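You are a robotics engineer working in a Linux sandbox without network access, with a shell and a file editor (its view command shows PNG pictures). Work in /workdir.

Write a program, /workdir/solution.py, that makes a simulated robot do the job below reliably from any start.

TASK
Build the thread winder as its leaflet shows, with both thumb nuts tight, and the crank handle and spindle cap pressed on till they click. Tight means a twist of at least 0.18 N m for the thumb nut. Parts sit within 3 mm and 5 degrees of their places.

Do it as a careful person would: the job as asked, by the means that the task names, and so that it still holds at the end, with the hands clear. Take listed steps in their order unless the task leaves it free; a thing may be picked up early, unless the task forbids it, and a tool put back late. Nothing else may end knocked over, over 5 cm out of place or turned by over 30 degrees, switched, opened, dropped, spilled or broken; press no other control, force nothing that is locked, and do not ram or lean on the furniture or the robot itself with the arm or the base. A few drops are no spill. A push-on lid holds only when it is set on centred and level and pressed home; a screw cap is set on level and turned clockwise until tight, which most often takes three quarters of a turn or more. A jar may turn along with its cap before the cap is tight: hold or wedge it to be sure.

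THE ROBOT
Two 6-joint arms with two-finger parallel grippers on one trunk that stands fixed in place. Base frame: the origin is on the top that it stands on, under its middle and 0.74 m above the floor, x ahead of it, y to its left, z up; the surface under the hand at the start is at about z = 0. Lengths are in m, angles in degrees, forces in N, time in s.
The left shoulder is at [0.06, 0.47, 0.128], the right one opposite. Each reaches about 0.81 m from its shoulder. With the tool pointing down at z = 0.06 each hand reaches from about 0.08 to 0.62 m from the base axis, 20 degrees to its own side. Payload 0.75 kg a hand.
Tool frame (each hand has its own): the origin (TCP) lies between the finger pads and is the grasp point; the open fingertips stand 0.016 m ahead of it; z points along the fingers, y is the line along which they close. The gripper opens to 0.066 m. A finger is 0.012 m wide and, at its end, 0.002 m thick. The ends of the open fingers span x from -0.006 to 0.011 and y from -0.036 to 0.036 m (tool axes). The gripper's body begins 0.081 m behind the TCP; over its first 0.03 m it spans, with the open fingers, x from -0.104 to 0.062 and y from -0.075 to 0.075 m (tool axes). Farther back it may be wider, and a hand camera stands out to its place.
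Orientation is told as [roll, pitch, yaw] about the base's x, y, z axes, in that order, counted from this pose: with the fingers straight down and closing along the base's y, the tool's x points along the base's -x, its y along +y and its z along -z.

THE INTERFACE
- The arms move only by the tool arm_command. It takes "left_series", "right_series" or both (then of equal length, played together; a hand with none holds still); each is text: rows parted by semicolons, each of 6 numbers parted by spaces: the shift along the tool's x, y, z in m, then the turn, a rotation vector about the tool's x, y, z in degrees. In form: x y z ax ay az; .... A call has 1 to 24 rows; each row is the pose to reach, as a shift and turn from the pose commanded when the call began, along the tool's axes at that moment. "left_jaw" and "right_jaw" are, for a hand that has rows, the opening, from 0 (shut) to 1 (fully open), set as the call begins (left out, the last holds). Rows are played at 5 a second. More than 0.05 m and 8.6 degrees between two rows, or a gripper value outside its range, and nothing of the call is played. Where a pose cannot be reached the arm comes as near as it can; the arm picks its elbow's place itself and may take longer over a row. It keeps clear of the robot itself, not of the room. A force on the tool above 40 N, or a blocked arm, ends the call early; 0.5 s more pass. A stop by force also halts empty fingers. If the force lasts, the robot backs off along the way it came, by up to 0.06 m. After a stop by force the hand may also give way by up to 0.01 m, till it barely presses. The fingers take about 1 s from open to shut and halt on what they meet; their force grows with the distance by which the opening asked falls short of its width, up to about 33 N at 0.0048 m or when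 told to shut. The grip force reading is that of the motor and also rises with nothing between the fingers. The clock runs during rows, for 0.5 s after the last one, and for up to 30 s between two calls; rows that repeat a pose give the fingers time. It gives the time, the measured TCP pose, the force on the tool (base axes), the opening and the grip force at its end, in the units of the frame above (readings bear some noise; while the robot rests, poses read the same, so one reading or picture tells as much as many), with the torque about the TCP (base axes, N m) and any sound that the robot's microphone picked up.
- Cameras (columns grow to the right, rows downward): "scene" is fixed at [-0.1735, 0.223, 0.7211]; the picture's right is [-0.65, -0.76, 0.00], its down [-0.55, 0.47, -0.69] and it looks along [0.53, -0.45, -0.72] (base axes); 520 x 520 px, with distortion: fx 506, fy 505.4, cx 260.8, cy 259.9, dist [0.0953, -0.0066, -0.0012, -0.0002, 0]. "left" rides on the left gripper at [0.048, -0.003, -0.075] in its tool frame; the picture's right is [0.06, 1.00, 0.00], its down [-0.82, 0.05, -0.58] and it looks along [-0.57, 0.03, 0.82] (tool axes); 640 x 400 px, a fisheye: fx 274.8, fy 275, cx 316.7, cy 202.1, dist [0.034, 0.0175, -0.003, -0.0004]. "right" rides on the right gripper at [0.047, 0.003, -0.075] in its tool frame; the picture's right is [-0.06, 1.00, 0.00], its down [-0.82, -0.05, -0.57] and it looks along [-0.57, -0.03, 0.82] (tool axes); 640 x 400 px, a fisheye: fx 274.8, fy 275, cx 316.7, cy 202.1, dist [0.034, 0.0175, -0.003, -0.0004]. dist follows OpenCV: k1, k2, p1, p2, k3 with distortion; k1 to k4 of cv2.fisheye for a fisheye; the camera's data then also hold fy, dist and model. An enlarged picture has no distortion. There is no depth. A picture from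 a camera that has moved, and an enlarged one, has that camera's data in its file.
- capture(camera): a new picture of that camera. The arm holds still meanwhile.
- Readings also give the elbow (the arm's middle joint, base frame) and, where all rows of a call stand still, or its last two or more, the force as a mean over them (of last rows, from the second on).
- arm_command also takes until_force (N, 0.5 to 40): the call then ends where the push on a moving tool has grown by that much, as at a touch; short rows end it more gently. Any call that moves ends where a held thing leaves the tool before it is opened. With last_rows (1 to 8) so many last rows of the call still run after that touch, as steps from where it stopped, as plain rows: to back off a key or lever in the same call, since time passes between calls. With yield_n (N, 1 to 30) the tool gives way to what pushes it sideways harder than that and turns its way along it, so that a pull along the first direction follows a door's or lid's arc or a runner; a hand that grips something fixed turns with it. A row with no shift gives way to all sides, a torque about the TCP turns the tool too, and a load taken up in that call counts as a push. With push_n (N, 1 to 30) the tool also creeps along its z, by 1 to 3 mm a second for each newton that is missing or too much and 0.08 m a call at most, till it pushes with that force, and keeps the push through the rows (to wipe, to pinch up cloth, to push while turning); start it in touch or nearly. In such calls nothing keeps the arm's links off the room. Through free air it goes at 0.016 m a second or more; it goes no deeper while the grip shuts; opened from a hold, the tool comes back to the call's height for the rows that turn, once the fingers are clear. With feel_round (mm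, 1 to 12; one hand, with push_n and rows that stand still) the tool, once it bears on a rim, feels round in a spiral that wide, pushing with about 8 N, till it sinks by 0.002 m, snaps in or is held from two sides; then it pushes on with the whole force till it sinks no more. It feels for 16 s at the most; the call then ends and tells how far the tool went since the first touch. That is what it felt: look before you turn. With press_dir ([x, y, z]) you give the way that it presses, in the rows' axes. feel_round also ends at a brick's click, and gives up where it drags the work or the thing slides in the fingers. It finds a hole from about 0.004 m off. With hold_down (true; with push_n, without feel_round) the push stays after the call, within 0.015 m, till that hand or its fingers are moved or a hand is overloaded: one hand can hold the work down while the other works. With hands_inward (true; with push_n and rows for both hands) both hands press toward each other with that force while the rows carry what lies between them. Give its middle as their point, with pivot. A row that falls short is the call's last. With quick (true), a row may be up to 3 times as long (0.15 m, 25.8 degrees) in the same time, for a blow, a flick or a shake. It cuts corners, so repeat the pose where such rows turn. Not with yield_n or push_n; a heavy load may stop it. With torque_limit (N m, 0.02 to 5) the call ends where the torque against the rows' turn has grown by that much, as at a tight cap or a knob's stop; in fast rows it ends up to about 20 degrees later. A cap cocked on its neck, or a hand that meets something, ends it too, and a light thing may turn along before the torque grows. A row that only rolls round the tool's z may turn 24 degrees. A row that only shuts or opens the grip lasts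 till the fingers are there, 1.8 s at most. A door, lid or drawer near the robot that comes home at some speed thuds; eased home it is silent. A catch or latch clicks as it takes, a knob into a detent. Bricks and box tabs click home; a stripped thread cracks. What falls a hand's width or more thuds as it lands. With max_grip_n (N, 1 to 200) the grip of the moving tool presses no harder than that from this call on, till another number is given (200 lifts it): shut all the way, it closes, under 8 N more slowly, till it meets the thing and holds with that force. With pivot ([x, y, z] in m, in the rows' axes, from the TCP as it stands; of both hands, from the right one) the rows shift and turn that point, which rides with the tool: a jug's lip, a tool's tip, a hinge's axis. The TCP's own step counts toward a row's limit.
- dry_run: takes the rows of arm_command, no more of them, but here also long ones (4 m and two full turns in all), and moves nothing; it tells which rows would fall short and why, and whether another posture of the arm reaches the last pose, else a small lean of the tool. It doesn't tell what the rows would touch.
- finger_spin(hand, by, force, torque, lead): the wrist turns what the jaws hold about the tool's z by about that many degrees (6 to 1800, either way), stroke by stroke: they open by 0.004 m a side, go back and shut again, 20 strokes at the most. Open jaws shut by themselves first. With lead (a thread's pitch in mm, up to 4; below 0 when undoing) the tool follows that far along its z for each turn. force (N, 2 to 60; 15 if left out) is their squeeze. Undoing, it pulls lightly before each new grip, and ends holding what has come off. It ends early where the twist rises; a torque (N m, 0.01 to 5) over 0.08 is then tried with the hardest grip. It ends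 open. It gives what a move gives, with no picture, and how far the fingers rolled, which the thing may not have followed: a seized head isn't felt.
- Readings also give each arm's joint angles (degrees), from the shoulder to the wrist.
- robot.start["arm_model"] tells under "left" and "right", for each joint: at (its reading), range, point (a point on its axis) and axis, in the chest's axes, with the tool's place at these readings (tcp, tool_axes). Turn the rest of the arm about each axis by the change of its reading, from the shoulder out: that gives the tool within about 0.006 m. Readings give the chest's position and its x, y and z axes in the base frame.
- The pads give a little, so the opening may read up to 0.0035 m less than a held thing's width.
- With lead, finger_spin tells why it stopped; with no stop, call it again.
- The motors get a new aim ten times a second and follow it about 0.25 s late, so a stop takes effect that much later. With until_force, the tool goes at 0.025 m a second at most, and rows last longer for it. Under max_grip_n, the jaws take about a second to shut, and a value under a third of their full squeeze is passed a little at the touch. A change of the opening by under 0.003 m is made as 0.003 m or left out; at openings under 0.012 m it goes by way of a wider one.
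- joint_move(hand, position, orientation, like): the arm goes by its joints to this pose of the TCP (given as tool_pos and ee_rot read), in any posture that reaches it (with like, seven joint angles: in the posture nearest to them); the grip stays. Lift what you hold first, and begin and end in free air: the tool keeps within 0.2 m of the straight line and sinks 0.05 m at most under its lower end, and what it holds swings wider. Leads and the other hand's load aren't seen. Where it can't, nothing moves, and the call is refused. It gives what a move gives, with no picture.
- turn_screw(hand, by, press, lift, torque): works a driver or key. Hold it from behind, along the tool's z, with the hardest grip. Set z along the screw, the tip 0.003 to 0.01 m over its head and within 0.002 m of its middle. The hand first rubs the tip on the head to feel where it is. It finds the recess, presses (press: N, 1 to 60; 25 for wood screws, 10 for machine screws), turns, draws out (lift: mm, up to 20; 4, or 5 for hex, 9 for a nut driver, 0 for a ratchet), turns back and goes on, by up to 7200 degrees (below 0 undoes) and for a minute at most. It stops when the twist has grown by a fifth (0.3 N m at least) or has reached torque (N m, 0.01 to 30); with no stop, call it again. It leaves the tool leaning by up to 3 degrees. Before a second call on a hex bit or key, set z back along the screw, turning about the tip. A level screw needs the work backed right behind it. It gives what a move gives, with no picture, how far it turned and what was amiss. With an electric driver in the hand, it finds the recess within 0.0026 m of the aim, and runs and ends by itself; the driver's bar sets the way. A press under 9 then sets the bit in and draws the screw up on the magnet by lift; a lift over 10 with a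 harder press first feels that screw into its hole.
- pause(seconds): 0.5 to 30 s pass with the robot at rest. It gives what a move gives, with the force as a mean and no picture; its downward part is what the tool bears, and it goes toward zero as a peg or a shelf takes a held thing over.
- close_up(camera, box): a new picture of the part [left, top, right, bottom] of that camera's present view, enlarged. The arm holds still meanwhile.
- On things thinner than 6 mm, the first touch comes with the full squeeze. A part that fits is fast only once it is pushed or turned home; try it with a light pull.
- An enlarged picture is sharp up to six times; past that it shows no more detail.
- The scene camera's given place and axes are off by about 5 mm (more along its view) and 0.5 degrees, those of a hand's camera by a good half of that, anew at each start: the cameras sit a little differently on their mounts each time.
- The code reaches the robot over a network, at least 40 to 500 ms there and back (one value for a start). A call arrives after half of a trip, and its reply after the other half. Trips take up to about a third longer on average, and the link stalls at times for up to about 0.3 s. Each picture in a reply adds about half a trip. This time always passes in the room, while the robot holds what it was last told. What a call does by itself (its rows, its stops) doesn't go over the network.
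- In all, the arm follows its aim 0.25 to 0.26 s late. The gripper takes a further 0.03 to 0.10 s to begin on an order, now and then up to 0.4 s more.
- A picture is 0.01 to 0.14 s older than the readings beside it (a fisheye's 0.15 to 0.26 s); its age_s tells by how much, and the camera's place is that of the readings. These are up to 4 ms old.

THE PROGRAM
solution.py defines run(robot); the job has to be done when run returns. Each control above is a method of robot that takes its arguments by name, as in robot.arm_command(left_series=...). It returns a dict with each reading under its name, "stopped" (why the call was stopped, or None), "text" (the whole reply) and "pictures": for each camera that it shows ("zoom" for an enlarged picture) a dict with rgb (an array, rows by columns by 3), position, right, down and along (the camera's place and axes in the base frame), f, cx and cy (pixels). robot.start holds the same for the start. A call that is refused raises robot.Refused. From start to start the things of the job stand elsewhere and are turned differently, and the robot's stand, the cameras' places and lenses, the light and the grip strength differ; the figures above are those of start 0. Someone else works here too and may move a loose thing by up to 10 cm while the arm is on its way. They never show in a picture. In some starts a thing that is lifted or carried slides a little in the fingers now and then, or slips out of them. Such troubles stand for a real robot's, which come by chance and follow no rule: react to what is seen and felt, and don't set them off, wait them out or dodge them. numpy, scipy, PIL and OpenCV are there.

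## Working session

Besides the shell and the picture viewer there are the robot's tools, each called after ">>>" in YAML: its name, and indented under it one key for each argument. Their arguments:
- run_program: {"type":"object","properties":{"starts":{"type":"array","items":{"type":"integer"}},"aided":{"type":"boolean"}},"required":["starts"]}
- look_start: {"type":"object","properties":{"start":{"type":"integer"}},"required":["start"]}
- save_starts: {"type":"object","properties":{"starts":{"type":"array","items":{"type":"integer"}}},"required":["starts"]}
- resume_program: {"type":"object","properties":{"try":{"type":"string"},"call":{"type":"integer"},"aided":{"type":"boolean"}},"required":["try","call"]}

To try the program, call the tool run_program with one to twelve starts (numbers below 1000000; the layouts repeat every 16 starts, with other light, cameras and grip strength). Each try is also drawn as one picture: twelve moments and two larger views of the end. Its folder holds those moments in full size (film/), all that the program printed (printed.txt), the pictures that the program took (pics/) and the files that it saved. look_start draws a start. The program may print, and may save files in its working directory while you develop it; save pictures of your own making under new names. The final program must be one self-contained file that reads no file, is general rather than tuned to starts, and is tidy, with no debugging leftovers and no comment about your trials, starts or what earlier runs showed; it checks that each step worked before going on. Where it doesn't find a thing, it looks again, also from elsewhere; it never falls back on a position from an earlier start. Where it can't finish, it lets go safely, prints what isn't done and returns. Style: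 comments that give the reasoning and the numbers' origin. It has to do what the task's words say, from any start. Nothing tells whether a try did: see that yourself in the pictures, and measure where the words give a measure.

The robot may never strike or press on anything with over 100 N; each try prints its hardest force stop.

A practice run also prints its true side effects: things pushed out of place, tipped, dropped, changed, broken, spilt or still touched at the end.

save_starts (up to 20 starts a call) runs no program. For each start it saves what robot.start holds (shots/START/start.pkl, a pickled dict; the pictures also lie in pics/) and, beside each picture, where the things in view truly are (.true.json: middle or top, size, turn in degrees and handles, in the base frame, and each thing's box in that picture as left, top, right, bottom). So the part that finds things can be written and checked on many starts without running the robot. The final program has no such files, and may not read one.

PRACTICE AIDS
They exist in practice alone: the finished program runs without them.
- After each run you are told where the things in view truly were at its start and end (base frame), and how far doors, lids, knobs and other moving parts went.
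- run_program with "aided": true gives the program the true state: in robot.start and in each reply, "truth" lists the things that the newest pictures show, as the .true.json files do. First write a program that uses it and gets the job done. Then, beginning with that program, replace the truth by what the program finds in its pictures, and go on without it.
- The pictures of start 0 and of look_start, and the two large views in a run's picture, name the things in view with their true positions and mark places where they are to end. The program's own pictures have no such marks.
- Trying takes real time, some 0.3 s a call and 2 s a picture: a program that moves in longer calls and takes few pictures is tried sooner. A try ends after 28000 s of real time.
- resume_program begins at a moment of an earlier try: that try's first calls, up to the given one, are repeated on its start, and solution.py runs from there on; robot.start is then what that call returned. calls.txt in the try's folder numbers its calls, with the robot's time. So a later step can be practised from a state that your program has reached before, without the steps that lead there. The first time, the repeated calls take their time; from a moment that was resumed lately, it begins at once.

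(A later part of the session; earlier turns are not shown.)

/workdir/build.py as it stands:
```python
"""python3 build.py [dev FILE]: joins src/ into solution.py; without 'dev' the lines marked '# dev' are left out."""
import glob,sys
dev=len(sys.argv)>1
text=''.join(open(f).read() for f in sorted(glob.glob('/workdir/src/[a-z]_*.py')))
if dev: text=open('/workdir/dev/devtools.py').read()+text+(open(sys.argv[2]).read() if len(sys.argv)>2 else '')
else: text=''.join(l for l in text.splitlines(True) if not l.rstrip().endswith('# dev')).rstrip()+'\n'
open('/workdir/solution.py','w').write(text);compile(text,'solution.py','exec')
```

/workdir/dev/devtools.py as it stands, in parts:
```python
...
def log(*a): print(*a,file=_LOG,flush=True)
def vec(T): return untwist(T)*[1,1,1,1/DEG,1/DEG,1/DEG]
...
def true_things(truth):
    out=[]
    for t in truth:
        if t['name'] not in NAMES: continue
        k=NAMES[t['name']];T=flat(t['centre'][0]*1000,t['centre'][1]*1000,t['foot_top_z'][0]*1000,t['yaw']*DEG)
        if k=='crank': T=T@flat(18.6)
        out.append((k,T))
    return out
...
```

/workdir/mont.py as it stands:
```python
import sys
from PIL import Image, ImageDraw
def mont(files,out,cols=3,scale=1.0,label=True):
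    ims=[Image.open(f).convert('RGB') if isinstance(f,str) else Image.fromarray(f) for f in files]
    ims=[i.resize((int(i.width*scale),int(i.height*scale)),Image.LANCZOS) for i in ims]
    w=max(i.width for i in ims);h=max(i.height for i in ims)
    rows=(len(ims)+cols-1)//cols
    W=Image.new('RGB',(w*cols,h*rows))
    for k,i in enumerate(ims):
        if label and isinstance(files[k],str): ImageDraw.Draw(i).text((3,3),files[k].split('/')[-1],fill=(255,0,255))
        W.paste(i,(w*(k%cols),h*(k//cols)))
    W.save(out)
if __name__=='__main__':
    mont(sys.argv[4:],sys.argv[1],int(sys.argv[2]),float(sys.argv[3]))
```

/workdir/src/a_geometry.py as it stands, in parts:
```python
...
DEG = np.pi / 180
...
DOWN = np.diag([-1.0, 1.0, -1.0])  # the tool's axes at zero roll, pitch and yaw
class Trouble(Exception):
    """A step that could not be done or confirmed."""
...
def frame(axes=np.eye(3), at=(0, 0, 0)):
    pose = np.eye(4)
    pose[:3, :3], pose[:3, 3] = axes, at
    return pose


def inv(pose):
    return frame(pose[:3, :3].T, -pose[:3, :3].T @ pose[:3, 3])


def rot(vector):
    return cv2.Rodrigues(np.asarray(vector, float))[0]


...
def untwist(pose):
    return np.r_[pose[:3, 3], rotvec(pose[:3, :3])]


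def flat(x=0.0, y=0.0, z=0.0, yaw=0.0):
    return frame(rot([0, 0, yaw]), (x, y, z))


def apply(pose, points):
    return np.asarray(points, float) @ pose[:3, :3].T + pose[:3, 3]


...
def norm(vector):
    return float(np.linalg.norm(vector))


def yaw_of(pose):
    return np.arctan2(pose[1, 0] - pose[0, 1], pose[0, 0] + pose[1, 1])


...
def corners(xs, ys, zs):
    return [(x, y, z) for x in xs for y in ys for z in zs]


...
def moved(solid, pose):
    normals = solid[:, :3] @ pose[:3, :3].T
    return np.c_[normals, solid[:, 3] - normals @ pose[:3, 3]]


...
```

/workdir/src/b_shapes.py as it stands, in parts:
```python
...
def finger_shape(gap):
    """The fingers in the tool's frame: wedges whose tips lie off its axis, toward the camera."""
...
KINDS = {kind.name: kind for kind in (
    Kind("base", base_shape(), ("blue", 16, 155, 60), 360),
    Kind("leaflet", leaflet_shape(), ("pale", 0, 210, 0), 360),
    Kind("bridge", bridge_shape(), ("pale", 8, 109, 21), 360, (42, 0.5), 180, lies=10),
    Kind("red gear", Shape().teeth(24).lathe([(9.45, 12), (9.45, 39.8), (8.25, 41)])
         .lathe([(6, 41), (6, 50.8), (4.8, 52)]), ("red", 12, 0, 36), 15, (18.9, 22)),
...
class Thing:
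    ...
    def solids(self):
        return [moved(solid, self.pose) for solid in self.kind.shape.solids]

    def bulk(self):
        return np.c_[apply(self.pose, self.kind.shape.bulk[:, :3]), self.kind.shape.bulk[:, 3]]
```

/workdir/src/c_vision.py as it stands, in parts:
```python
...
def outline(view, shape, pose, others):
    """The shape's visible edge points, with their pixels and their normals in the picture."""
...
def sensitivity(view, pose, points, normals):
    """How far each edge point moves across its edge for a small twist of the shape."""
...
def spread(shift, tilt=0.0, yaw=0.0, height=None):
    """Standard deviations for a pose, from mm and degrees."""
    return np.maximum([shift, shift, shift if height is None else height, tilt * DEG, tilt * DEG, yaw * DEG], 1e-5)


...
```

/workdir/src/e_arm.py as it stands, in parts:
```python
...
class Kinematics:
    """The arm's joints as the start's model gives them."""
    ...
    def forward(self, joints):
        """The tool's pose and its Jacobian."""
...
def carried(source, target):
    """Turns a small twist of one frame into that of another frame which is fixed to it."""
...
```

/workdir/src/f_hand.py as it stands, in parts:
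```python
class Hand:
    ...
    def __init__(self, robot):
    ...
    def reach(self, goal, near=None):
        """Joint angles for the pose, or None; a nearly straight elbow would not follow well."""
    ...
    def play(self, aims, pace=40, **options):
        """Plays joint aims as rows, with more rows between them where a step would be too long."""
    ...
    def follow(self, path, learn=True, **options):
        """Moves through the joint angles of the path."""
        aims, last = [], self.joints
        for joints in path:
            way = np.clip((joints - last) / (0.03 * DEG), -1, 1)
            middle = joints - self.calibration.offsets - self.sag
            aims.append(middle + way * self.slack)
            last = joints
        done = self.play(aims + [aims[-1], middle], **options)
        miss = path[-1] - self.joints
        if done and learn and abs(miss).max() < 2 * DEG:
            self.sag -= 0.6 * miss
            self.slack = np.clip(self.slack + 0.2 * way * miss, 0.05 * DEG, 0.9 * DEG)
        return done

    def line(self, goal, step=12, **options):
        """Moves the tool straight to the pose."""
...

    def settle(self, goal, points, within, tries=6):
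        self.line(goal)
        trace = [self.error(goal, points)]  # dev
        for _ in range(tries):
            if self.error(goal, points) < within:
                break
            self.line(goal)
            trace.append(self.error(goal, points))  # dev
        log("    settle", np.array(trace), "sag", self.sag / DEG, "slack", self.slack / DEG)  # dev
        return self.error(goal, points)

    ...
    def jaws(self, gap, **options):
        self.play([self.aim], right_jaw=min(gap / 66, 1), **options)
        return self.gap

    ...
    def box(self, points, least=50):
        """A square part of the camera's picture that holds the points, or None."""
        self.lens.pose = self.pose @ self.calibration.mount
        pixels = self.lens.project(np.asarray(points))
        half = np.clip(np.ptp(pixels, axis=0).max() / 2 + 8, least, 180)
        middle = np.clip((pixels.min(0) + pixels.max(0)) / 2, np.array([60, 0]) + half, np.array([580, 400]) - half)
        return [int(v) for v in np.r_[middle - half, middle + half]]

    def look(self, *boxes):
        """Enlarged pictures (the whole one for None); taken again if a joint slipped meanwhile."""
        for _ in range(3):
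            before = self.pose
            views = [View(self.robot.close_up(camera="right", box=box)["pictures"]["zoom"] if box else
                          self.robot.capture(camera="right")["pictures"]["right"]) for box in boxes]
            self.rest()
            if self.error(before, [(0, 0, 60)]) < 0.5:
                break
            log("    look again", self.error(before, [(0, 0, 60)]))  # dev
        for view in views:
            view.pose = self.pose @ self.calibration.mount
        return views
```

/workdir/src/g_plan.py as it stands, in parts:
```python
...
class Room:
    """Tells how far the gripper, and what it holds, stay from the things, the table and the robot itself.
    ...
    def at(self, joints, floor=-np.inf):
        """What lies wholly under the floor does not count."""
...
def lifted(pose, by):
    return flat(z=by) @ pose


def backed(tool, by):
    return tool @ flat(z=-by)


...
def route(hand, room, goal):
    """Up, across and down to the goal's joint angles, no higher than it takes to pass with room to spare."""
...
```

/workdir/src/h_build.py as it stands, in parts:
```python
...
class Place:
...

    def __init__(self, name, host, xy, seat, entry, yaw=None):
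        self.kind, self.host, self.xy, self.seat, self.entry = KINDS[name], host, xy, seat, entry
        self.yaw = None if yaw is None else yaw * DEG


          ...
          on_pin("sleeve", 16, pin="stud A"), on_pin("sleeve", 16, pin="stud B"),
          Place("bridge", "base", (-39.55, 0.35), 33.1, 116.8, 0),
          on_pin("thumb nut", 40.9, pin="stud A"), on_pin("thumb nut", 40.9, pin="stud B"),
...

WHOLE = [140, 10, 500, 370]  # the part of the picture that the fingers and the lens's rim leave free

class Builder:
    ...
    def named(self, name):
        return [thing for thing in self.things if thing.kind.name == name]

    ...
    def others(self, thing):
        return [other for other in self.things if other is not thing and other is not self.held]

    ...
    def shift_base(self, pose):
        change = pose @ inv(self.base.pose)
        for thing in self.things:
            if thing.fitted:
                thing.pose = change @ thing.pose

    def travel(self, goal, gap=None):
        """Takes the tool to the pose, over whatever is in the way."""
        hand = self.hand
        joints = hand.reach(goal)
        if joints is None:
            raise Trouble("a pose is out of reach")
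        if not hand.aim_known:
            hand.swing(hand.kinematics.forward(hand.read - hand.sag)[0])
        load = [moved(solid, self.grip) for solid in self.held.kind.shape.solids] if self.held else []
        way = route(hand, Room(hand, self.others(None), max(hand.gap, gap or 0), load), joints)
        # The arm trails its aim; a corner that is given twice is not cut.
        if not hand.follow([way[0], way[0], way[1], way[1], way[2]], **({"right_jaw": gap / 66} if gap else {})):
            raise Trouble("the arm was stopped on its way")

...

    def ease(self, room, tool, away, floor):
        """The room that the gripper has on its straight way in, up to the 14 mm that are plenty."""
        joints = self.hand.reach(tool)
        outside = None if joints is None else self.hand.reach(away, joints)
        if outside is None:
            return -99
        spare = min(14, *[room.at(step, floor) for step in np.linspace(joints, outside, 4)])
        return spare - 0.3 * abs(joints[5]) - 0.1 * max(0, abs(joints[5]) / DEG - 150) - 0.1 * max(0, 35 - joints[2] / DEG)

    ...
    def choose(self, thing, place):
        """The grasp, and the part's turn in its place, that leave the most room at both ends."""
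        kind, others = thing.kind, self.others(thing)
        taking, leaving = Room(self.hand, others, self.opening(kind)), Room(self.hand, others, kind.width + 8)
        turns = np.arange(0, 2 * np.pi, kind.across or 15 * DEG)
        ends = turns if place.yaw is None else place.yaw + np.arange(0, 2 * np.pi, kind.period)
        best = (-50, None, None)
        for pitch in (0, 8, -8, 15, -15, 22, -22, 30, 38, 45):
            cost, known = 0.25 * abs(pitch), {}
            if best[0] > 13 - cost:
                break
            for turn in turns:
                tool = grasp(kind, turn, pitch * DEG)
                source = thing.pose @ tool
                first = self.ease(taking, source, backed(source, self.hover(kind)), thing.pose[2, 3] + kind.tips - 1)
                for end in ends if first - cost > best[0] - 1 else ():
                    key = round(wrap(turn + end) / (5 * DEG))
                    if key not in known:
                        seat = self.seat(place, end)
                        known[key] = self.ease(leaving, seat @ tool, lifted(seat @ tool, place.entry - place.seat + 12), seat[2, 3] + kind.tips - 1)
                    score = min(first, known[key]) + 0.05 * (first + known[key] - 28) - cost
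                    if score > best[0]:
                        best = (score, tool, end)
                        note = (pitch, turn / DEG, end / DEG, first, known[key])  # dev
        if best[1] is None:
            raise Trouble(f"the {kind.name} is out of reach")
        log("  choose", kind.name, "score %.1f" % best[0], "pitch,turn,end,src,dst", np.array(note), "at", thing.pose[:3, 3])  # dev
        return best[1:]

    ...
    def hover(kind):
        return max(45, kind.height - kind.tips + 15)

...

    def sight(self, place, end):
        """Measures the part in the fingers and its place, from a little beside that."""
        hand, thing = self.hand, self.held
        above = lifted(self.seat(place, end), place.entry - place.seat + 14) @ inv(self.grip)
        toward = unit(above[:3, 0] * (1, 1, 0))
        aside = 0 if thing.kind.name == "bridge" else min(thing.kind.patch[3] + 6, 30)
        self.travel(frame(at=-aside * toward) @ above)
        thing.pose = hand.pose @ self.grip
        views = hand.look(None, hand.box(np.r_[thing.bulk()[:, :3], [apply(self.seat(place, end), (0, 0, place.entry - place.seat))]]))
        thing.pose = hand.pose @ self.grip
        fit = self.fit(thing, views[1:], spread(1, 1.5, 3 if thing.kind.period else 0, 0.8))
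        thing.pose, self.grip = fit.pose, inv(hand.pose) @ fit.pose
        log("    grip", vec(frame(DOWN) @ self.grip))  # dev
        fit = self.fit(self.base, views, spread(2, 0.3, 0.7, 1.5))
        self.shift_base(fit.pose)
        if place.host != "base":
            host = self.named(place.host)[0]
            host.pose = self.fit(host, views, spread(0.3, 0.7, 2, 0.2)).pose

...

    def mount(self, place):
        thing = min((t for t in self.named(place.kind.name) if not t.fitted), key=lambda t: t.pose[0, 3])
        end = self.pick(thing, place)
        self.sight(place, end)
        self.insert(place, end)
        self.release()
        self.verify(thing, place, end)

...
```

```bash
cd /workdir; cat runs/021*/log.txt
```

```text
(0.6, 0.03, 1, 2, 1) rms by try [1.23 0.47 0.63 0.92 0.89] min [0.36 0.34 0.3  0.11 0.33]
(0.25, 0.03, 1, 2, 1) rms by try [0.6  0.5  0.57 0.45 1.12] min [0.45 0.3  0.43 0.16 0.21]
(0.25, 0.1, 1, 2, 1) rms by try [1.66 0.73 0.57 0.51 0.39] min [0.61 0.3  0.21 0.33 0.16]
(0.25, 0.1, 0.7, 2, 1) rms by try [1.8  1.07 0.91 0.78 0.71] min [0.39 0.6  0.49 1.13 0.11]
(0.4, 0.1, 0.7, 1, 1) rms by try [2.86 0.85 0.64 0.57 0.8 ] min [0.49 0.56 0.61 0.3  0.51]
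(0.4, 0.05, 0.5, 2, 0) rms by try [1.82 1.43 0.9  0.98 0.54] min [0.55 0.11 0.71 0.43 0.42]
(0.5, 0.05, 0, 1, 0) rms by try [3.34 1.77 1.15 0.9  0.72] min [0.52 0.36 0.99 0.11 0.63]
(0.25, 0.1, 1, 1, 1) rms by try [2.48 1.33 0.49 0.6  0.51] min [0.31 0.5  0.16 0.57 0.55]
(0.6, 0.03, 1, 2, 1) rms by try [1.67 1.37 1.   1.59 0.97] min [0.58 0.31 0.5  0.25 0.48]
(0.25, 0.03, 1, 2, 1) rms by try [2.32 0.89 0.54 0.62 0.95] min [0.21 0.34 0.45 0.29 0.34]
(0.25, 0.1, 1, 2, 1) rms by try [1.94 0.87 1.35 0.97 0.63] min [0.45 0.86 0.46 0.29 0.44]
(0.25, 0.1, 0.7, 2, 1) rms by try [2.34 1.07 0.63 0.87 1.13] min [0.76 0.75 0.54 0.23 0.18]
(0.4, 0.1, 0.7, 1, 1) rms by try [2.69 1.31 0.62 0.63 0.6 ] min [0.45 0.38 0.47 0.4  0.32]
(0.4, 0.05, 0.5, 2, 0) rms by try [2.89 1.65 1.14 0.84 0.89] min [0.95 0.35 0.79 1.28 0.26]
(0.5, 0.05, 0, 1, 0) rms by try [3.85 2.2  1.18 0.97 0.86] min [1.19 0.64 0.68 0.68 0.23]
(0.25, 0.1, 1, 1, 1) rms by try [1.98 0.96 0.83 1.   0.89] min [0.51 0.34 0.28 0.74 0.19]
```

```bash
cd /workdir; python3 - <<'E'
p='src/f_hand.py';s=open(p).read()
s=s.replace('''            way = np.clip((joints - last) / (0.03 * DEG), -1, 1)
''','''            way = np.sign(joints - last) * (abs(joints - last) > 0.06 * DEG)
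''')
s=s.replace('''            self.sag -= 0.6 * miss
            self.slack = np.clip(self.slack + 0.2 * way * miss, 0.05 * DEG, 0.9 * DEG)
''','''            self.sag -= 0.3 * miss * abs(way)
            self.slack = np.clip(self.slack + 0.05 * way * miss, 0.05 * DEG, 0.9 * DEG)
''')
open(p,'w').write(s)
p='src/h_build.py';s=open(p).read()
s=s.replace('''        load = [moved(solid, self.grip) for solid in self.held.kind.shape.solids] if self.held else []
        way = route(hand, Room(hand, self.others(None), max(hand.gap, gap or 0), load), joints)
''','''        way = route(hand, self.room(max(hand.gap, gap or 0)), joints)
''')
s=s.replace('''    def travel(self, goal''','''    def load(self):
        return [moved(solid, self.grip) for solid in self.held.kind.shape.solids] if self.held else []

    def room(self, gap):
        return Room(self.hand, self.others(None), gap, self.load())

    def travel(self, goal''')
s=s.replace('''    def ease(self, room, tool, away, floor):
        """The room that the gripper has on its straight way in, up to the 14 mm that are plenty."""
        joints = self.hand.reach(tool)
        outside = None if joints is None else self.hand.reach(away, joints)
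        if outside is None:
            return -99
        spare = min(14, *[room.at(step, floor) for step in np.linspace(joints, outside, 4)])
''','''    def ease(self, room, floor, tool, *aways):
        """The room that the gripper has on its straight ways in and out, up to the 14 mm that are plenty."""
        joints = self.hand.reach(tool)
        outside = [None if joints is None else self.hand.reach(away, joints) for away in aways]
        if any(end is None for end in outside):
            return -99
        spare = min(14, room.at(joints, floor), *[room.at(step, floor) for end in outside for step in np.linspace(end, joints, 3, False)])
''')
s=s.replace("self.ease(taking, source, backed(source, self.hover(kind)), thing.pose[2, 3] + kind.tips - 1)","self.ease(taking, thing.pose[2, 3] + kind.tips - 1, source, backed(source, self.hover(kind)))")
s=s.replace("self.ease(leaving, seat @ tool, lifted(seat @ tool, place.entry - place.seat + 12), seat[2, 3] + kind.tips - 1)","self.ease(leaving, seat[2, 3] + kind.tips - 1, seat @ tool, backed(seat @ tool, self.hover(kind)),\n                                               lifted(seat @ tool, place.entry - place.seat + 14))")
i=s.index("    def sight(self");j=s.index("    def mount(self")
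s=s[:i]+'''    def vantage(self, above, host, entry):
        """A free pose near the one above the place, from which the host's edges fix its entry best."""
        hand, room = self.hand, self.room(self.hand.gap)
        start, choices = hand.reach(above), [(9.0, above)]
        if start is None:
            raise Trouble("the place is out of reach")
        axes = rot([0, 0, yaw_of(above @ frame(DOWN))])
        own = finger_shape(hand.gap).solids + self.load()
        around = [solid for thing in self.others(host) if thing.fitted for solid in thing.solids()]
        lever, least = carried(host.pose, entry), min(10, room.at(start) - 1)
        for shift in corners((0, 14, 28, 45), (0, -25, 25), (0, 22, 50)):
            pose = frame(at=axes @ shift) @ above
            joints = hand.reach(pose, start)
            if joints is None or min(room.at(step) for step in np.linspace(joints, start, 3, False)) < least:
                continue
            hand.lens.pose = pose @ hand.calibration.mount
            points, _, normals = outline(hand.lens, host.kind.shape, host.pose, [moved(solid, pose) for solid in own] + around)
            moves = sensitivity(hand.lens, host.pose, points, normals)
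            doubt = lever @ np.linalg.inv(moves.T @ moves / 12 + np.diag(spread(2, 0.5, 1, 1.5) ** -2)) @ lever.T
            # The readings drift by about 0.4 mm over 100 mm of the way back.
            choices.append((np.sqrt(doubt[0, 0] + doubt[1, 1]) + 0.004 * norm(shift), pose))
            if choices[-1][0] == min(c[0] for c in choices): note = shift  # dev
        log("    vantage", len(choices), "cost %.2f" % min(c[0] for c in choices), note)  # dev
        return min(choices, key=lambda choice: choice[0])[1]

    def sight(self, place, end):
        """Measures the part in the fingers and its place, from a little beside that."""
        hand, thing, host = self.hand, self.held, self.named(place.host)[0]
        entry = lifted(self.seat(place, end), place.entry - place.seat)
        self.travel(self.vantage(lifted(entry, 14) @ inv(self.grip), host, entry))
        thing.pose = hand.pose @ self.grip
        views = hand.look(None, hand.box(np.r_[thing.bulk()[:, :3], [entry[:3, 3]]]))
        thing.pose = hand.pose @ self.grip
        fit = self.fit(thing, views[1:], spread(1, 1.5, 3 if thing.kind.period else 0, 0.8))
        thing.pose, self.grip = fit.pose, inv(hand.pose) @ fit.pose
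        self.shift_base(self.fit(self.base, views, spread(2, 0.3, 0.7, 1.5)).pose)
        if host is not self.base:
            host.pose = self.fit(host, views, spread(0.3, 0.7, 2, 0.2)).pose

    def insert(self, place, end):
        hand, kind = self.hand, self.held.kind
        seat = self.seat(place, end)
        points = apply(self.grip, [(-100, 0, 0), (100, 0, 0)] if kind.name == "bridge" else [(0, 0, 0)])

        def goal(height):
            return seat @ flat(z=height) @ inv(self.grip)

        def where():
            return inv(seat) @ hand.pose @ self.grip

        height = place.entry - place.seat + 3
        hand.line(goal(height + 9))
        hand.settle(goal(height), points, 0.55)
        while height > -2:
            height = max(height - 4, -2)
            hand.line(goal(height), learn=False)
            log("    down %.1f" % height, vec(where()))  # dev
            if where()[2, 3] - height > 5:
                raise Trouble(f"the {kind.name} does not go on")

    def release(self):
        hand, thing = self.hand, self.held
        thing.pose, thing.fitted, self.held = hand.pose @ self.grip, True, None
        hand.jaws(min(thing.kind.width + 10, 66))
        hand.line(backed(hand.pose, self.hover(thing.kind)))

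    def verify(self, thing, place, end):
        views = self.hand.look(None, self.hand.box(thing.bulk()[:, :3], 70))
        self.shift_base(self.fit(self.base, views, spread(2, 0.3, 0.7, 1.5)).pose)
        thing.pose = self.seat(place, end)
        thing.pose = self.fit(thing, views[1:], spread(0.5, 1, 3 if thing.kind.period else 0, 2)).pose

'''+s[j:]
open(p,'w').write(s)
p='dev/devtools.py';s=open(p).read()
s=s.replace("        if k=='crank'","        if k=='white gear': T=T@flat(yaw=11.25*DEG)\n        if k=='crank'");open(p,'w').write(s)
E
cat > show.sh <<'E'
#!/bin/bash
# show.sh [dir] : the log without the single plays
d=${1:-$(ls -d /workdir/runs/* | tail -1)}; echo $d; grep -v "^      play.*\] *$" $d/log.txt | grep -v "^    snap" | sed 's/ sag \[.*//; s/\] sd \[/] sd[/; s/  */ /g' | cut -c1-${2:-170}
E
chmod +x show.sh; sed -i "s#^RESUME=.*#RESUME=None;LAST=6#" dev/r1.py; python3 build.py dev dev/r1.py
```

```text
(no output)
```

>>> run_program:
  starts: [0]
  aided: true

```text
start 0: the program ran to its end; ended at 102 s after 77 calls; force stops 0; side effects: winder spindle is still touched; picture: runs/022_start0/film.png
truly, at the start (base frame, m): winder base middle [0.246, -0.223, 0.033], turned -101.0 degrees; large red gear middle [0.157, 0.03, 0.026], turned -95.0 degrees; white gear middle [0.327, 0.009, 0.006], turned -65.0 degrees; green spindle gear middle [0.442, 0.055, 0.05], turned -77.0 degrees; bridge plate middle [0.389, -0.218, 0.014], turned -87.0 degrees; spacer sleeve middle [0.363, -0.074, 0.009], turned -73.0 degrees; spacer sleeve middle [0.388, 0.004, 0.009], turned -67.0 degrees; empty yellow core middle [0.266, -0.422, 0.031], turned -99.0 degrees; thread guide middle [0.365, -0.382, 0.036], turned -119.0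 degrees; tension disc middle [0.454, -0.262, 0.005], turned -91.0 degrees; tension disc middle [0.375, -0.466, 0.005], turned -123.0 degrees; teal thread spool middle [0.453, -0.486, 0.046], turned -101.0 degrees; thumb nut middle [0.411, -0.051, 0.007], turned 81.0 degrees; thumb nut middle [0.452, -0.197, 0.007], turned 90.0 degrees; crank handle middle [0.218, -0.508, 0.019], turned -63.0 degrees; spindle cap middle [0.197, -0.446, 0.008], turned 109.0 degrees
truly, at the end (base frame, m): winder base middle [0.246, -0.223, 0.033], turned -101.0 degrees; large red gear middle [0.263, -0.141, 0.044], turned -49.0 degrees; white gear middle [0.327, 0.009, 0.006], turned -65.0 degrees; green spindle gear middle [0.246, -0.239, 0.081], turned -86.0 degrees; bridge plate middle [0.389, -0.218, 0.014], turned -87.0 degrees; spacer sleeve middle [0.363, -0.074, 0.009], turned -73.0 degrees; spacer sleeve middle [0.388, 0.004, 0.009], turned -67.0 degrees; empty yellow core middle [0.266, -0.422, 0.031], turned -99.0 degrees; thread guide middle [0.365, -0.382, 0.036], turned -119.0 degrees; tension disc middle [0.454, -0.262, 0.005], turned -91.0 degrees; tension disc middle [0.375, -0.466, 0.005], turned -123.0 degrees; teal thread spool middle [0.453, -0.486, 0.046], turned -101.0 degrees; thumb nut middle [0.411, -0.051, 0.007], turned 81.0 degrees; thumb nut middle [0.452, -0.197, 0.007], turned 90.0 degrees; crank handle middle [0.218, -0.508, 0.019], turned -63.0 degrees; spindle cap middle [0.197, -0.446, 0.008], turned 109.0 degrees
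failed   self.insert(place, end)
    ~~~~~~~~~~~^^^^^^^^^^^^
  File "solution.py", line 1214, in insert
    raise Trouble(f"the {kind.name} does not go on")
<run_path>.Trouble: the green gear does not go on
```

```bash
cd /workdir; ./show.sh | tail -n +9
```

```text
base vs truth [ 2.94 8.67 -0.05 0.02 -0. -1.51]
=== step 0 call 27 t 30.7 cpu 2
 choose red gear score 11.7 pitch,turn,end,src,dst [ -8. 105. 52.5 13.67 13.99] at [171.66 27.72 -0.11]
 route rise 0 spare 4.1 ends [99. 20.68]
 fit red gear share 0.87 n 427 moved [ 1.92 -1.82 -1.09 0.29 0.01 0.93] sd[0.06 0.07 0.23 0.12 0.12 0.08]
 settle [0.89]
 gripped 17.7 33.3
 vantage 17 cost 0.43 (0, 25, 0)
 route rise 150 spare -4.3 ends [13.66 10.01]
 fit red gear share 0.78 n 325 moved [ 0.15 -1.04 -0.32 -0.22 -0.3 -0.07] sd[0.08 0.09 0.19 0.15 0.13 0.11]
 fit base share 0.74 n 307 moved [ 0.98 0.2 -0.52 0.23 -0.04 0.08] sd[0.12 0.22 0.39 0.26 0.25 0.16]
 settle [0.49]
 down 13.2 [-0.31 1.05 13.69 0.08 -0.04 0.02]
 down 9.2 [-0.14 -0.09 8.79 -0.12 -0.06 -0.04]
 down 5.2 [ 0.21 0.19 5.47 -0.13 -0.05 -0. ]
 down 1.2 [ 0.18 0.12 1.67 -0.01 -0.1 0.06]
 down -2.0 [0.16 0.07 0.54 0.05 0.03 0.06]
 fit base share 0.73 n 275 moved [ 0.06 0.53 0.11 0.02 -0.07 -0.07] sd[0.16 0.27 0.56 0.26 0.27 0.2 ]
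 fit red gear share 0.86 n 402 moved [-0.33 -0.06 1.15 0.22 0.23 0.47] sd[0.07 0.07 0.23 0.13 0.12 0.08]
=== step 1 call 50 t 63.1 cpu 4
 choose green gear score 8.5 pitch,turn,end,src,dst [ 22. 135. 15. 13.97 13.98] at [457.22 45.2 -0.02]
 route rise 0 spare 2.6 ends [12.92 18.74]
 fit green gear share 0.77 n 258 moved [ 0.27 -2.01 -0.82 0.15 -0.12 -0.14] sd[0.21 0.21 0.55 0.19 0.18 0.32]
 settle [3.7 2.28 1.66 2.42 1.2 0.98 0.87]
 gripped 10.9 33.0
 vantage 37 cost 0.40 (0, 0, 0)
 route rise 45 spare 2.0 ends [45.17 10. ]
 fit green gear share 0.73 n 234 moved [ 1.07 -1.41 -0.09 -0.21 -0.11 -0.15] sd[0.16 0.16 0.13 0.42 0.39 0.45]
 fit base share 0.72 n 378 moved [-0.54 0.15 0.69 0.36 0.23 -0.01] sd[0.31 0.18 0.44 0.22 0.23 0.19]
 settle [1.25 0.63 1.81 0.76 0.76 1.04 1.01]
 down 13.2 [-0.69 2.62 15.43 0.48 0.15 -0.21]
 down 9.2 [-2.93 4.15 14.48 0.86 0.77 -0.18]
Traceback (most recent call last):
 File "solution.py", line 1284, in run
 b.mount(PLACES[k])
 ~~~~~~~^^^^^^^^^^^
 File "solution.py", line 1232, in mount
 self.insert(place, end)
 ~~~~~~~~~~~^^^^^^^^^^^^
 File "solution.py", line 1214, in insert
 raise Trouble(f"the {kind.name} does not go on")
<run_path>.Trouble: the green gear does not go on
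```

```bash
cd /workdir; python3 - <<'E'
exec(open('/workdir/dev/load.py').read())
for s in (0,3):
    st,data,res=pickle.load(open(f'runs/021_start{s}/servo.pkl','rb'));K=Kinematics(st,'right')
    t=np.array([d[0] for d in data]);b,p,m,a=[np.array([d[k] for d in data])/DEG for k in (1,2,3,4)]
    mv=a-b;off=a-p
    print('start',s)
    R=np.full(a.shape,np.nan)
    for j in range(6):
        up=mv[:,j]>0.08;dn=mv[:,j]<-0.08
        R[up,j]=off[up,j]-off[up,j].mean();R[dn,j]=off[dn,j]-off[dn,j].mean()
        k=np.arange(len(t)-1);ok=~np.isnan(R[k,j])&~np.isnan(R[k+1,j])&(k%5!=4)
        print(j,'up n%d %.2f±%.2f'%(up.sum(),off[up,j].mean(),off[up,j].std()),'down n%d %.2f±%.2f'%(dn.sum(),off[dn,j].mean(),off[dn,j].std()),'lag1 corr %.2f n%d'%(np.corrcoef(R[k[ok],j],R[k[ok]+1,j])[0,1],ok.sum()),'still',(abs(mv[:,j])<0.03).sum())
    C=np.ma.corrcoef(np.ma.masked_invalid(R).T);print(np.array(C))
    for i in list(range(5,10))+list(range(10,15))+list(range(30,35)): print('%.1f'%t[i],'want',p[i]-b[i]+[0,.7,.5,0,0,0],'moved',mv[i])
E
```

```text
start 0
0 up n56 -0.29±0.12 down n8 0.32±0.08 lag1 corr 0.38 n14 still 99
1 up n44 0.25±0.16 down n24 0.99±0.34 lag1 corr 0.42 n18 still 81
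2 up n87 -0.03±0.18 down n4 0.60±0.28 lag1 corr 0.49 n47 still 65
3 up n44 -0.01±0.10 down n33 0.01±0.16 lag1 corr 0.30 n30 still 75
4 up n37 -0.03±0.17 down n97 0.11±0.20 lag1 corr 0.32 n79 still 38
5 up n83 -0.18±0.19 down n22 0.04±0.22 lag1 corr 0.19 n48 still 54
[[ 1.    0.41  0.07 -0.63  0.1   0.65]
 [ 0.41  1.   -0.12 -0.02  0.1   0.27]
 [ 0.07 -0.12  1.    0.01 -0.57  0.2 ]
 [-0.63 -0.02  0.01  1.   -0.01 -0.56]
 [ 0.1   0.1  -0.57 -0.01  1.   -0.05]
 [ 0.65  0.27  0.2  -0.56 -0.05  1.  ]]
15.5 want [ 3.5   1.31  2.54  0.26 -3.11  3.35] moved [ 3.13  0.8   2.04  0.08 -2.85  2.98]
16.6 want [ 0.38  0.01  0.52  0.01 -0.28  0.4 ] moved [ 0.08  0.01  0.19  0.04 -0.1   0.16]
17.8 want [-0.    0.   -0.49 -0.2  -0.03  0.04] moved [-0.06  0.01 -0.07  0.04 -0.17 -0.07]
19.0 want [ 0.35 -0.01 -0.03 -0.26  0.29  0.32] moved [ 0.05 -0.02  0.02 -0.28  0.19  0.39]
20.2 want [-0.    0.02 -0.45  0.42 -0.22 -0.55] moved [ 0.01  0.    0.06  0.43 -0.49 -0.7 ]
23.7 want [ 2.71  0.9   3.09  0.07 -3.25  2.57] moved [ 2.45  0.6   2.12  0.22 -2.75  2.23]
24.9 want [-0.04 -0.76  1.12 -0.33 -0.59  0.37] moved [-0.02 -0.04  0.62 -0.09 -0.64 -0.08]
26.1 want [-0.02 -0.76  0.08 -0.08  0.43  0.51] moved [ 0.01 -0.02 -0.02  0.03  0.17  0.49]
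27.2 want [-0.03 -0.79  0.1  -0.12  0.29 -0.45] moved [ 0.01 -0.03  0.02  0.01  0.15 -0.4 ]
28.6 want [-0.04 -0.79  0.08 -0.3  -0.02  0.38] moved [ 0.04 -0.12  0.03 -0.04 -0.19 -0.03]
56.2 want [ 2.87 -0.37  3.77  0.07 -3.41  2.83] moved [ 2.63 -0.05  3.25 -0.07 -2.94  2.66]
57.0 want [ 0.36 -0.48  0.79  0.21 -0.7   0.25] moved [ 0.05 -0.22  0.41  0.32 -0.61  0.17]
57.8 want [ 0.41 -0.3   0.43 -0.2  -0.01  0.07] moved [ 0.05 -0.03  0.08 -0.04 -0.14  0.07]
58.6 want [ 0.43 -0.31  0.37 -0.22  0.28 -0.  ] moved [ 0.   -0.01  0.04  0.   -0.02  0.  ]
59.4 want [ 0.49 -0.32  0.33 -0.29  0.46 -0.05] moved [ 0.04 -0.08  0.02  0.04  0.15 -0.08]
start 3
0 up n62 -0.25±0.22 down n19 0.35±0.14 lag1 corr 0.60 n30 still 78
1 up n44 0.21±0.26 down n22 1.00±0.37 lag1 corr 0.53 n23 still 82
2 up n95 -0.00±0.21 down n14 0.79±0.22 lag1 corr 0.49 n52 still 50
3 up n36 0.00±0.12 down n27 -0.02±0.14 lag1 corr 0.23 n24 still 84
4 up n49 0.00±0.21 down n96 0.10±0.23 lag1 corr 0.52 n87 still 32
5 up n88 -0.18±0.24 down n33 0.18±0.17 lag1 corr 0.41 n58 still 50
[[ 1.   -0.16  0.06  0.16 -0.06  0.66]
 [-0.16  1.   -0.31  0.07 -0.15  0.01]
 [ 0.06 -0.31  1.    0.2  -0.49  0.01]
 [ 0.16  0.07  0.2   1.   -0.11 -0.29]
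 [-0.06 -0.15 -0.49 -0.11  1.    0.06]
 [ 0.66  0.01  0.01 -0.29  0.06  1.  ]]
18.2 want [ 3.45  1.39  2.43  0.26 -3.08  3.3 ] moved [ 3.38  0.8   1.67  0.05 -2.58  3.14]
19.6 want [-0.59  0.62  0.84  0.21 -0.59 -0.26] moved [-0.22  0.    0.37 -0.07 -0.25  0.02]
21.1 want [-0.07  0.64  0.06  0.31 -0.37 -0.29] moved [-0.03  0.    0.02  0.07 -0.14 -0.06]
22.6 want [-0.05  0.66 -0.35  0.25  0.09 -0.03] moved [-0.01  0.06  0.01 -0.   -0.07 -0.01]
24.1 want [-0.04  0.61 -0.37  0.26  0.18 -0.02] moved [ 0.04  0.   -0.    0.    0.    0.03]
28.5 want [ 2.66  0.97  2.99  0.07 -3.22  2.53] moved [ 2.51  0.59  2.35  0.16 -2.89  2.32]
30.0 want [-0.48 -0.66  0.7  -0.09 -0.37  0.  ] moved [-0.21 -0.09  0.23 -0.02 -0.28 -0.09]
31.5 want [ 0.05 -0.07  0.07 -0.07  0.24  0.1 ] moved [-0.   -0.01 -0.01 -0.    0.02  0.  ]
33.0 want [ 0.05 -0.06  0.08 -0.07  0.1   0.1 ] moved [ 0. -0. -0. -0.  0.  0.]
34.5 want [ 0.05 -0.06  0.08 -0.07  0.1   0.1 ] moved [-0.01  0.01 -0.01  0.    0.    0.08]
69.2 want [ 2.9  -0.27  3.66  0.07 -3.39  2.87] moved [ 2.24 -0.    2.98 -0.09 -3.04  2.59]
70.3 want [ 0.99 -0.41  1.02  0.24 -0.52  0.42] moved [ 0.28 -0.02  0.39  0.2  -0.22 -0.02]
71.4 want [ 0.9  -0.51  0.77  0.03 -0.37  0.59] moved [ 0.16 -0.04  0.12  0.   -0.08  0.15]
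72.7 want [ 0.86 -0.57  0.74  0.02 -0.33  0.51] moved [ 0.47 -0.32  0.34 -0.06 -0.43  0.1 ]
73.8 want [ 0.26 -0.2   0.32  0.08  0.29  0.42] moved [ 0.01  0.04 -0.04  0.09  0.19  0.06]
```

```bash
cd /workdir; python3 - <<'E'
exec(open('/workdir/dev/load.py').read())
for s in (0,3):
    st,data,res=pickle.load(open(f'runs/021_start{s}/servo.pkl','rb'));K=Kinematics(st,'right');rows=[]
    for i in range(1,len(data)):
        if i%5==0: continue
        t,b,p,m,a,hold,c=data[i];t0,b0,p0,m0,a0,h0,c0=data[i-1];last=m0 if c0 else p0;end=m if c else p
        d=untwist(inv(K.forward(last)[0])@K.forward(p)[0]);d2=untwist(inv(K.forward(p)[0])@K.forward(end)[0])
        n=((a-end)-(a0-last))/DEG
        rows.append((norm(d[:3]),norm(d[3:])/DEG,hold,c,n[3],n[4],norm(d2[:3])))
    R=np.array(rows);print('start',s)
    for c in (0,1):
      for lo,hi in ((0,.3),(.3,.6),(.6,1),(1,1.5),(1.5,2.2),(2.2,3),(3,4.5),(4.5,9)):
        k=(R[:,0]>=lo)&(R[:,0]<hi)&(R[:,3]==c)
        if k.sum(): print(' centre',c,'step %.1f-%.1f'%(lo,hi),'n',k.sum(),'turn %.2f'%R[k,1].mean(),'noise j3,j4',np.sqrt((R[k,4:6]**2).mean(0)))
E
```

```text
start 0
 centre 0 step 0.0-0.3 n 1 turn 0.16 noise j3,j4 [0.17 0.11]
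 centre 0 step 0.3-0.6 n 7 turn 0.15 noise j3,j4 [0.22 0.1 ]
 centre 0 step 0.6-1.0 n 12 turn 0.16 noise j3,j4 [0.09 0.14]
 centre 0 step 1.0-1.5 n 8 turn 0.23 noise j3,j4 [0.25 0.2 ]
 centre 0 step 1.5-2.2 n 5 turn 0.21 noise j3,j4 [0.07 0.25]
 centre 0 step 2.2-3.0 n 4 turn 0.38 noise j3,j4 [0.14 0.29]
 centre 0 step 3.0-4.5 n 3 turn 0.57 noise j3,j4 [0.12 0.1 ]
 centre 1 step 0.0-0.3 n 12 turn 0.08 noise j3,j4 [0.03 0.14]
 centre 1 step 0.3-0.6 n 5 turn 0.19 noise j3,j4 [0.08 0.19]
 centre 1 step 0.6-1.0 n 9 turn 0.21 noise j3,j4 [0.11 0.05]
 centre 1 step 1.0-1.5 n 7 turn 0.29 noise j3,j4 [0.26 0.13]
 centre 1 step 1.5-2.2 n 20 turn 0.27 noise j3,j4 [0.09 0.11]
 centre 1 step 2.2-3.0 n 25 turn 0.38 noise j3,j4 [0.14 0.15]
 centre 1 step 3.0-4.5 n 34 turn 0.50 noise j3,j4 [0.16 0.18]
 centre 1 step 4.5-9.0 n 8 turn 0.86 noise j3,j4 [0.11 0.2 ]
start 3
 centre 0 step 0.0-0.3 n 1 turn 0.01 noise j3,j4 [0.   0.04]
 centre 0 step 0.3-0.6 n 9 turn 0.12 noise j3,j4 [0.09 0.08]
 centre 0 step 0.6-1.0 n 8 turn 0.17 noise j3,j4 [0.14 0.18]
 centre 0 step 1.0-1.5 n 9 turn 0.20 noise j3,j4 [0.07 0.13]
 centre 0 step 1.5-2.2 n 5 turn 0.31 noise j3,j4 [0.13 0.18]
 centre 0 step 2.2-3.0 n 5 turn 0.27 noise j3,j4 [0.07 0.16]
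 centre 0 step 3.0-4.5 n 2 turn 0.58 noise j3,j4 [0.01 0.19]
 centre 0 step 4.5-9.0 n 1 turn 0.75 noise j3,j4 [0.53 0.42]
 centre 1 step 0.0-0.3 n 9 turn 0.06 noise j3,j4 [0.05 0.09]
 centre 1 step 0.3-0.6 n 6 turn 0.17 noise j3,j4 [0.13 0.13]
 centre 1 step 0.6-1.0 n 6 turn 0.28 noise j3,j4 [0.13 0.06]
 centre 1 step 1.0-1.5 n 3 turn 0.33 noise j3,j4 [0.03 0.1 ]
 centre 1 step 1.5-2.2 n 11 turn 0.28 noise j3,j4 [0.1 0.2]
 centre 1 step 2.2-3.0 n 31 turn 0.33 noise j3,j4 [0.13 0.22]
 centre 1 step 3.0-4.5 n 32 turn 0.52 noise j3,j4 [0.09 0.22]
 centre 1 step 4.5-9.0 n 22 turn 0.91 noise j3,j4 [0.1  0.25]
```

```bash
cd /workdir; python3 - <<'E'
p='src/h_build.py';s=open(p).read()
i=s.index("    def insert(self");j=s.index("    def release(self")
s=s[:i]+'''    def insert(self, place, end, until=-2.0):
        """Lowers the part in short steps; where it is held up, it is lifted a little and tried a bit aside.

        Every move lands about 0.6 mm off and the pins' chamfers catch 1.5 mm, so now and then one misses.
        """
        hand, kind = self.hand, self.held.kind
        seat, long = self.seat(place, end), kind.name == "bridge"
        points = apply(self.grip, [(-100, 0, 0), (100, 0, 0)] if long else [(0, 0, 0)])
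        turn = 0.4 * DEG if long else 3 * DEG if kind.name == "white gear" else 0
        top = height = place.snug - place.seat
        hand.line(lifted(seat, place.entry - place.seat + 12) @ inv(self.grip))
        for x, y, yaw in NUDGES:
            def goal(level):
                return seat @ flat(x, y, level, yaw * turn) @ inv(self.grip)

            free, height = height >= top - 1, height + 3
            hand.settle(goal(height), points, 0.55, 5 if free else 0, free)
            while True:
                height = max(height - 4.5, until)
                hand.line(goal(height), learn=False)
                now = (inv(seat) @ hand.pose @ self.grip)[:3, 3]
                log("    down %.1f" % height, vec(inv(seat) @ hand.pose @ self.grip))  # dev
                if now[2] > until + 4.5 and (now[2] > height + 3.8 or now[2] > top - 1 and np.hypot(*(now[:2] - (x, y))) > 2.2):
                    break
                if height == until:
                    return True
            height = now[2]
        hand.line(goal(place.entry - place.seat + 12))
        return False

'''+s[j:]
s=s.replace('''    def __init__(self, name, host, xy, seat, entry, yaw=None):
        self.kind, self.host, self.xy, self.seat, self.entry = KINDS[name], host, xy, seat, entry
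''','''    def __init__(self, name, host, xy, seat, entry, yaw=None, snug=None):
        self.kind, self.host, self.xy, self.seat, self.entry = KINDS[name], host, xy, seat, entry
        self.snug = snug or entry
''')
s=s.replace("33.1, 116.8, 0)","33.1, 116.8, 0, snug=58.8)")
s=s.replace("WHOLE = [140","NUDGES = [(0, 0, 0), (0, 0, 0), (1, 0, 1), (-1, 0, -1), (0, 1, 1), (0, -1, -1)]\nWHOLE = [140")
s=s.replace('''        self.sight(place, end)
        self.insert(place, end)
''','''        for _ in range(3):
            self.sight(place, end)
            if self.insert(place, end):
                break
        else:
            raise Trouble(f"the {place.kind.name} does not go on")
''')
open(p,'w').write(s)
p='src/f_hand.py';s=open(p).read()
s=s.replace('''    def settle(self, goal, points, within, tries=6):
        self.line(goal)''','''    def settle(self, goal, points, within, tries=5, learn=True):
        self.line(goal, learn=learn)''')
open(p,'w').write(s)
E
sed -i "s#^RESUME=.*#RESUME='/workdir/runs/022_start0/state1.pkl';LAST=6#" dev/r1.py; python3 build.py dev dev/r1.py
```

```text
(no output)
```

>>> resume_program:
  try: "022_start0"
  call: 50

```text
start 0: the program ran to its end; ended at 292 s after 163 calls; force stops 0; side effects: none; picture: runs/023_start0/film.png
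truly, at the start (base frame, m): winder base middle [0.246, -0.223, 0.033], turned -101.0 degrees; large red gear middle [0.157, 0.03, 0.026], turned -95.0 degrees; white gear middle [0.327, 0.009, 0.006], turned -65.0 degrees; green spindle gear middle [0.442, 0.055, 0.05], turned -77.0 degrees; bridge plate middle [0.389, -0.218, 0.014], turned -87.0 degrees; spacer sleeve middle [0.363, -0.074, 0.009], turned -73.0 degrees; spacer sleeve middle [0.388, 0.004, 0.009], turned -67.0 degrees; empty yellow core middle [0.266, -0.422, 0.031], turned -99.0 degrees; thread guide middle [0.365, -0.382, 0.036], turned -119.0 degrees; tension disc middle [0.454, -0.262, 0.005], turned -91.0 degrees; tension disc middle [0.375, -0.466, 0.005], turned -123.0 degrees; teal thread spool middle [0.453, -0.486, 0.046], turned -101.0 degrees; thumb nut middle [0.411, -0.051, 0.007], turned 81.0 degrees; thumb nut middle [0.452, -0.197, 0.007], turned 90.0 degrees; crank handle middle [0.218, -0.508, 0.019], turned -63.0 degrees; spindle cap middle [0.197, -0.446, 0.008], turned 109.0 degrees
truly, at the end (base frame, m): winder base middle [0.246, -0.223, 0.033], turned -101.0 degrees; large red gear middle [0.263, -0.141, 0.044], turned -48.0 degrees; white gear middle [0.251, -0.2, 0.024], turned 134.0 degrees; green spindle gear middle [0.242, -0.242, 0.068], turned -86.0 degrees; bridge plate middle [0.254, -0.183, 0.037], turned -101.0 degrees; spacer sleeve middle [0.274, -0.088, 0.025], turned -56.0 degrees; spacer sleeve middle [0.235, -0.279, 0.025], turned -39.0 degrees; empty yellow core middle [0.266, -0.422, 0.031], turned -99.0 degrees; thread guide middle [0.365, -0.382, 0.036], turned -119.0 degrees; tension disc middle [0.454, -0.262, 0.005], turned -91.0 degrees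; tension disc middle [0.375, -0.466, 0.005], turned -123.0 degrees; teal thread spool middle [0.453, -0.486, 0.046], turned -101.0 degrees; thumb nut middle [0.411, -0.051, 0.007], turned 81.0 degrees; thumb nut middle [0.452, -0.197, 0.007], turned 90.0 degrees; crank handle middle [0.218, -0.508, 0.019], turned -63.0 degrees; spindle cap middle [0.197, -0.446, 0.008], turned 109.0 degrees
```

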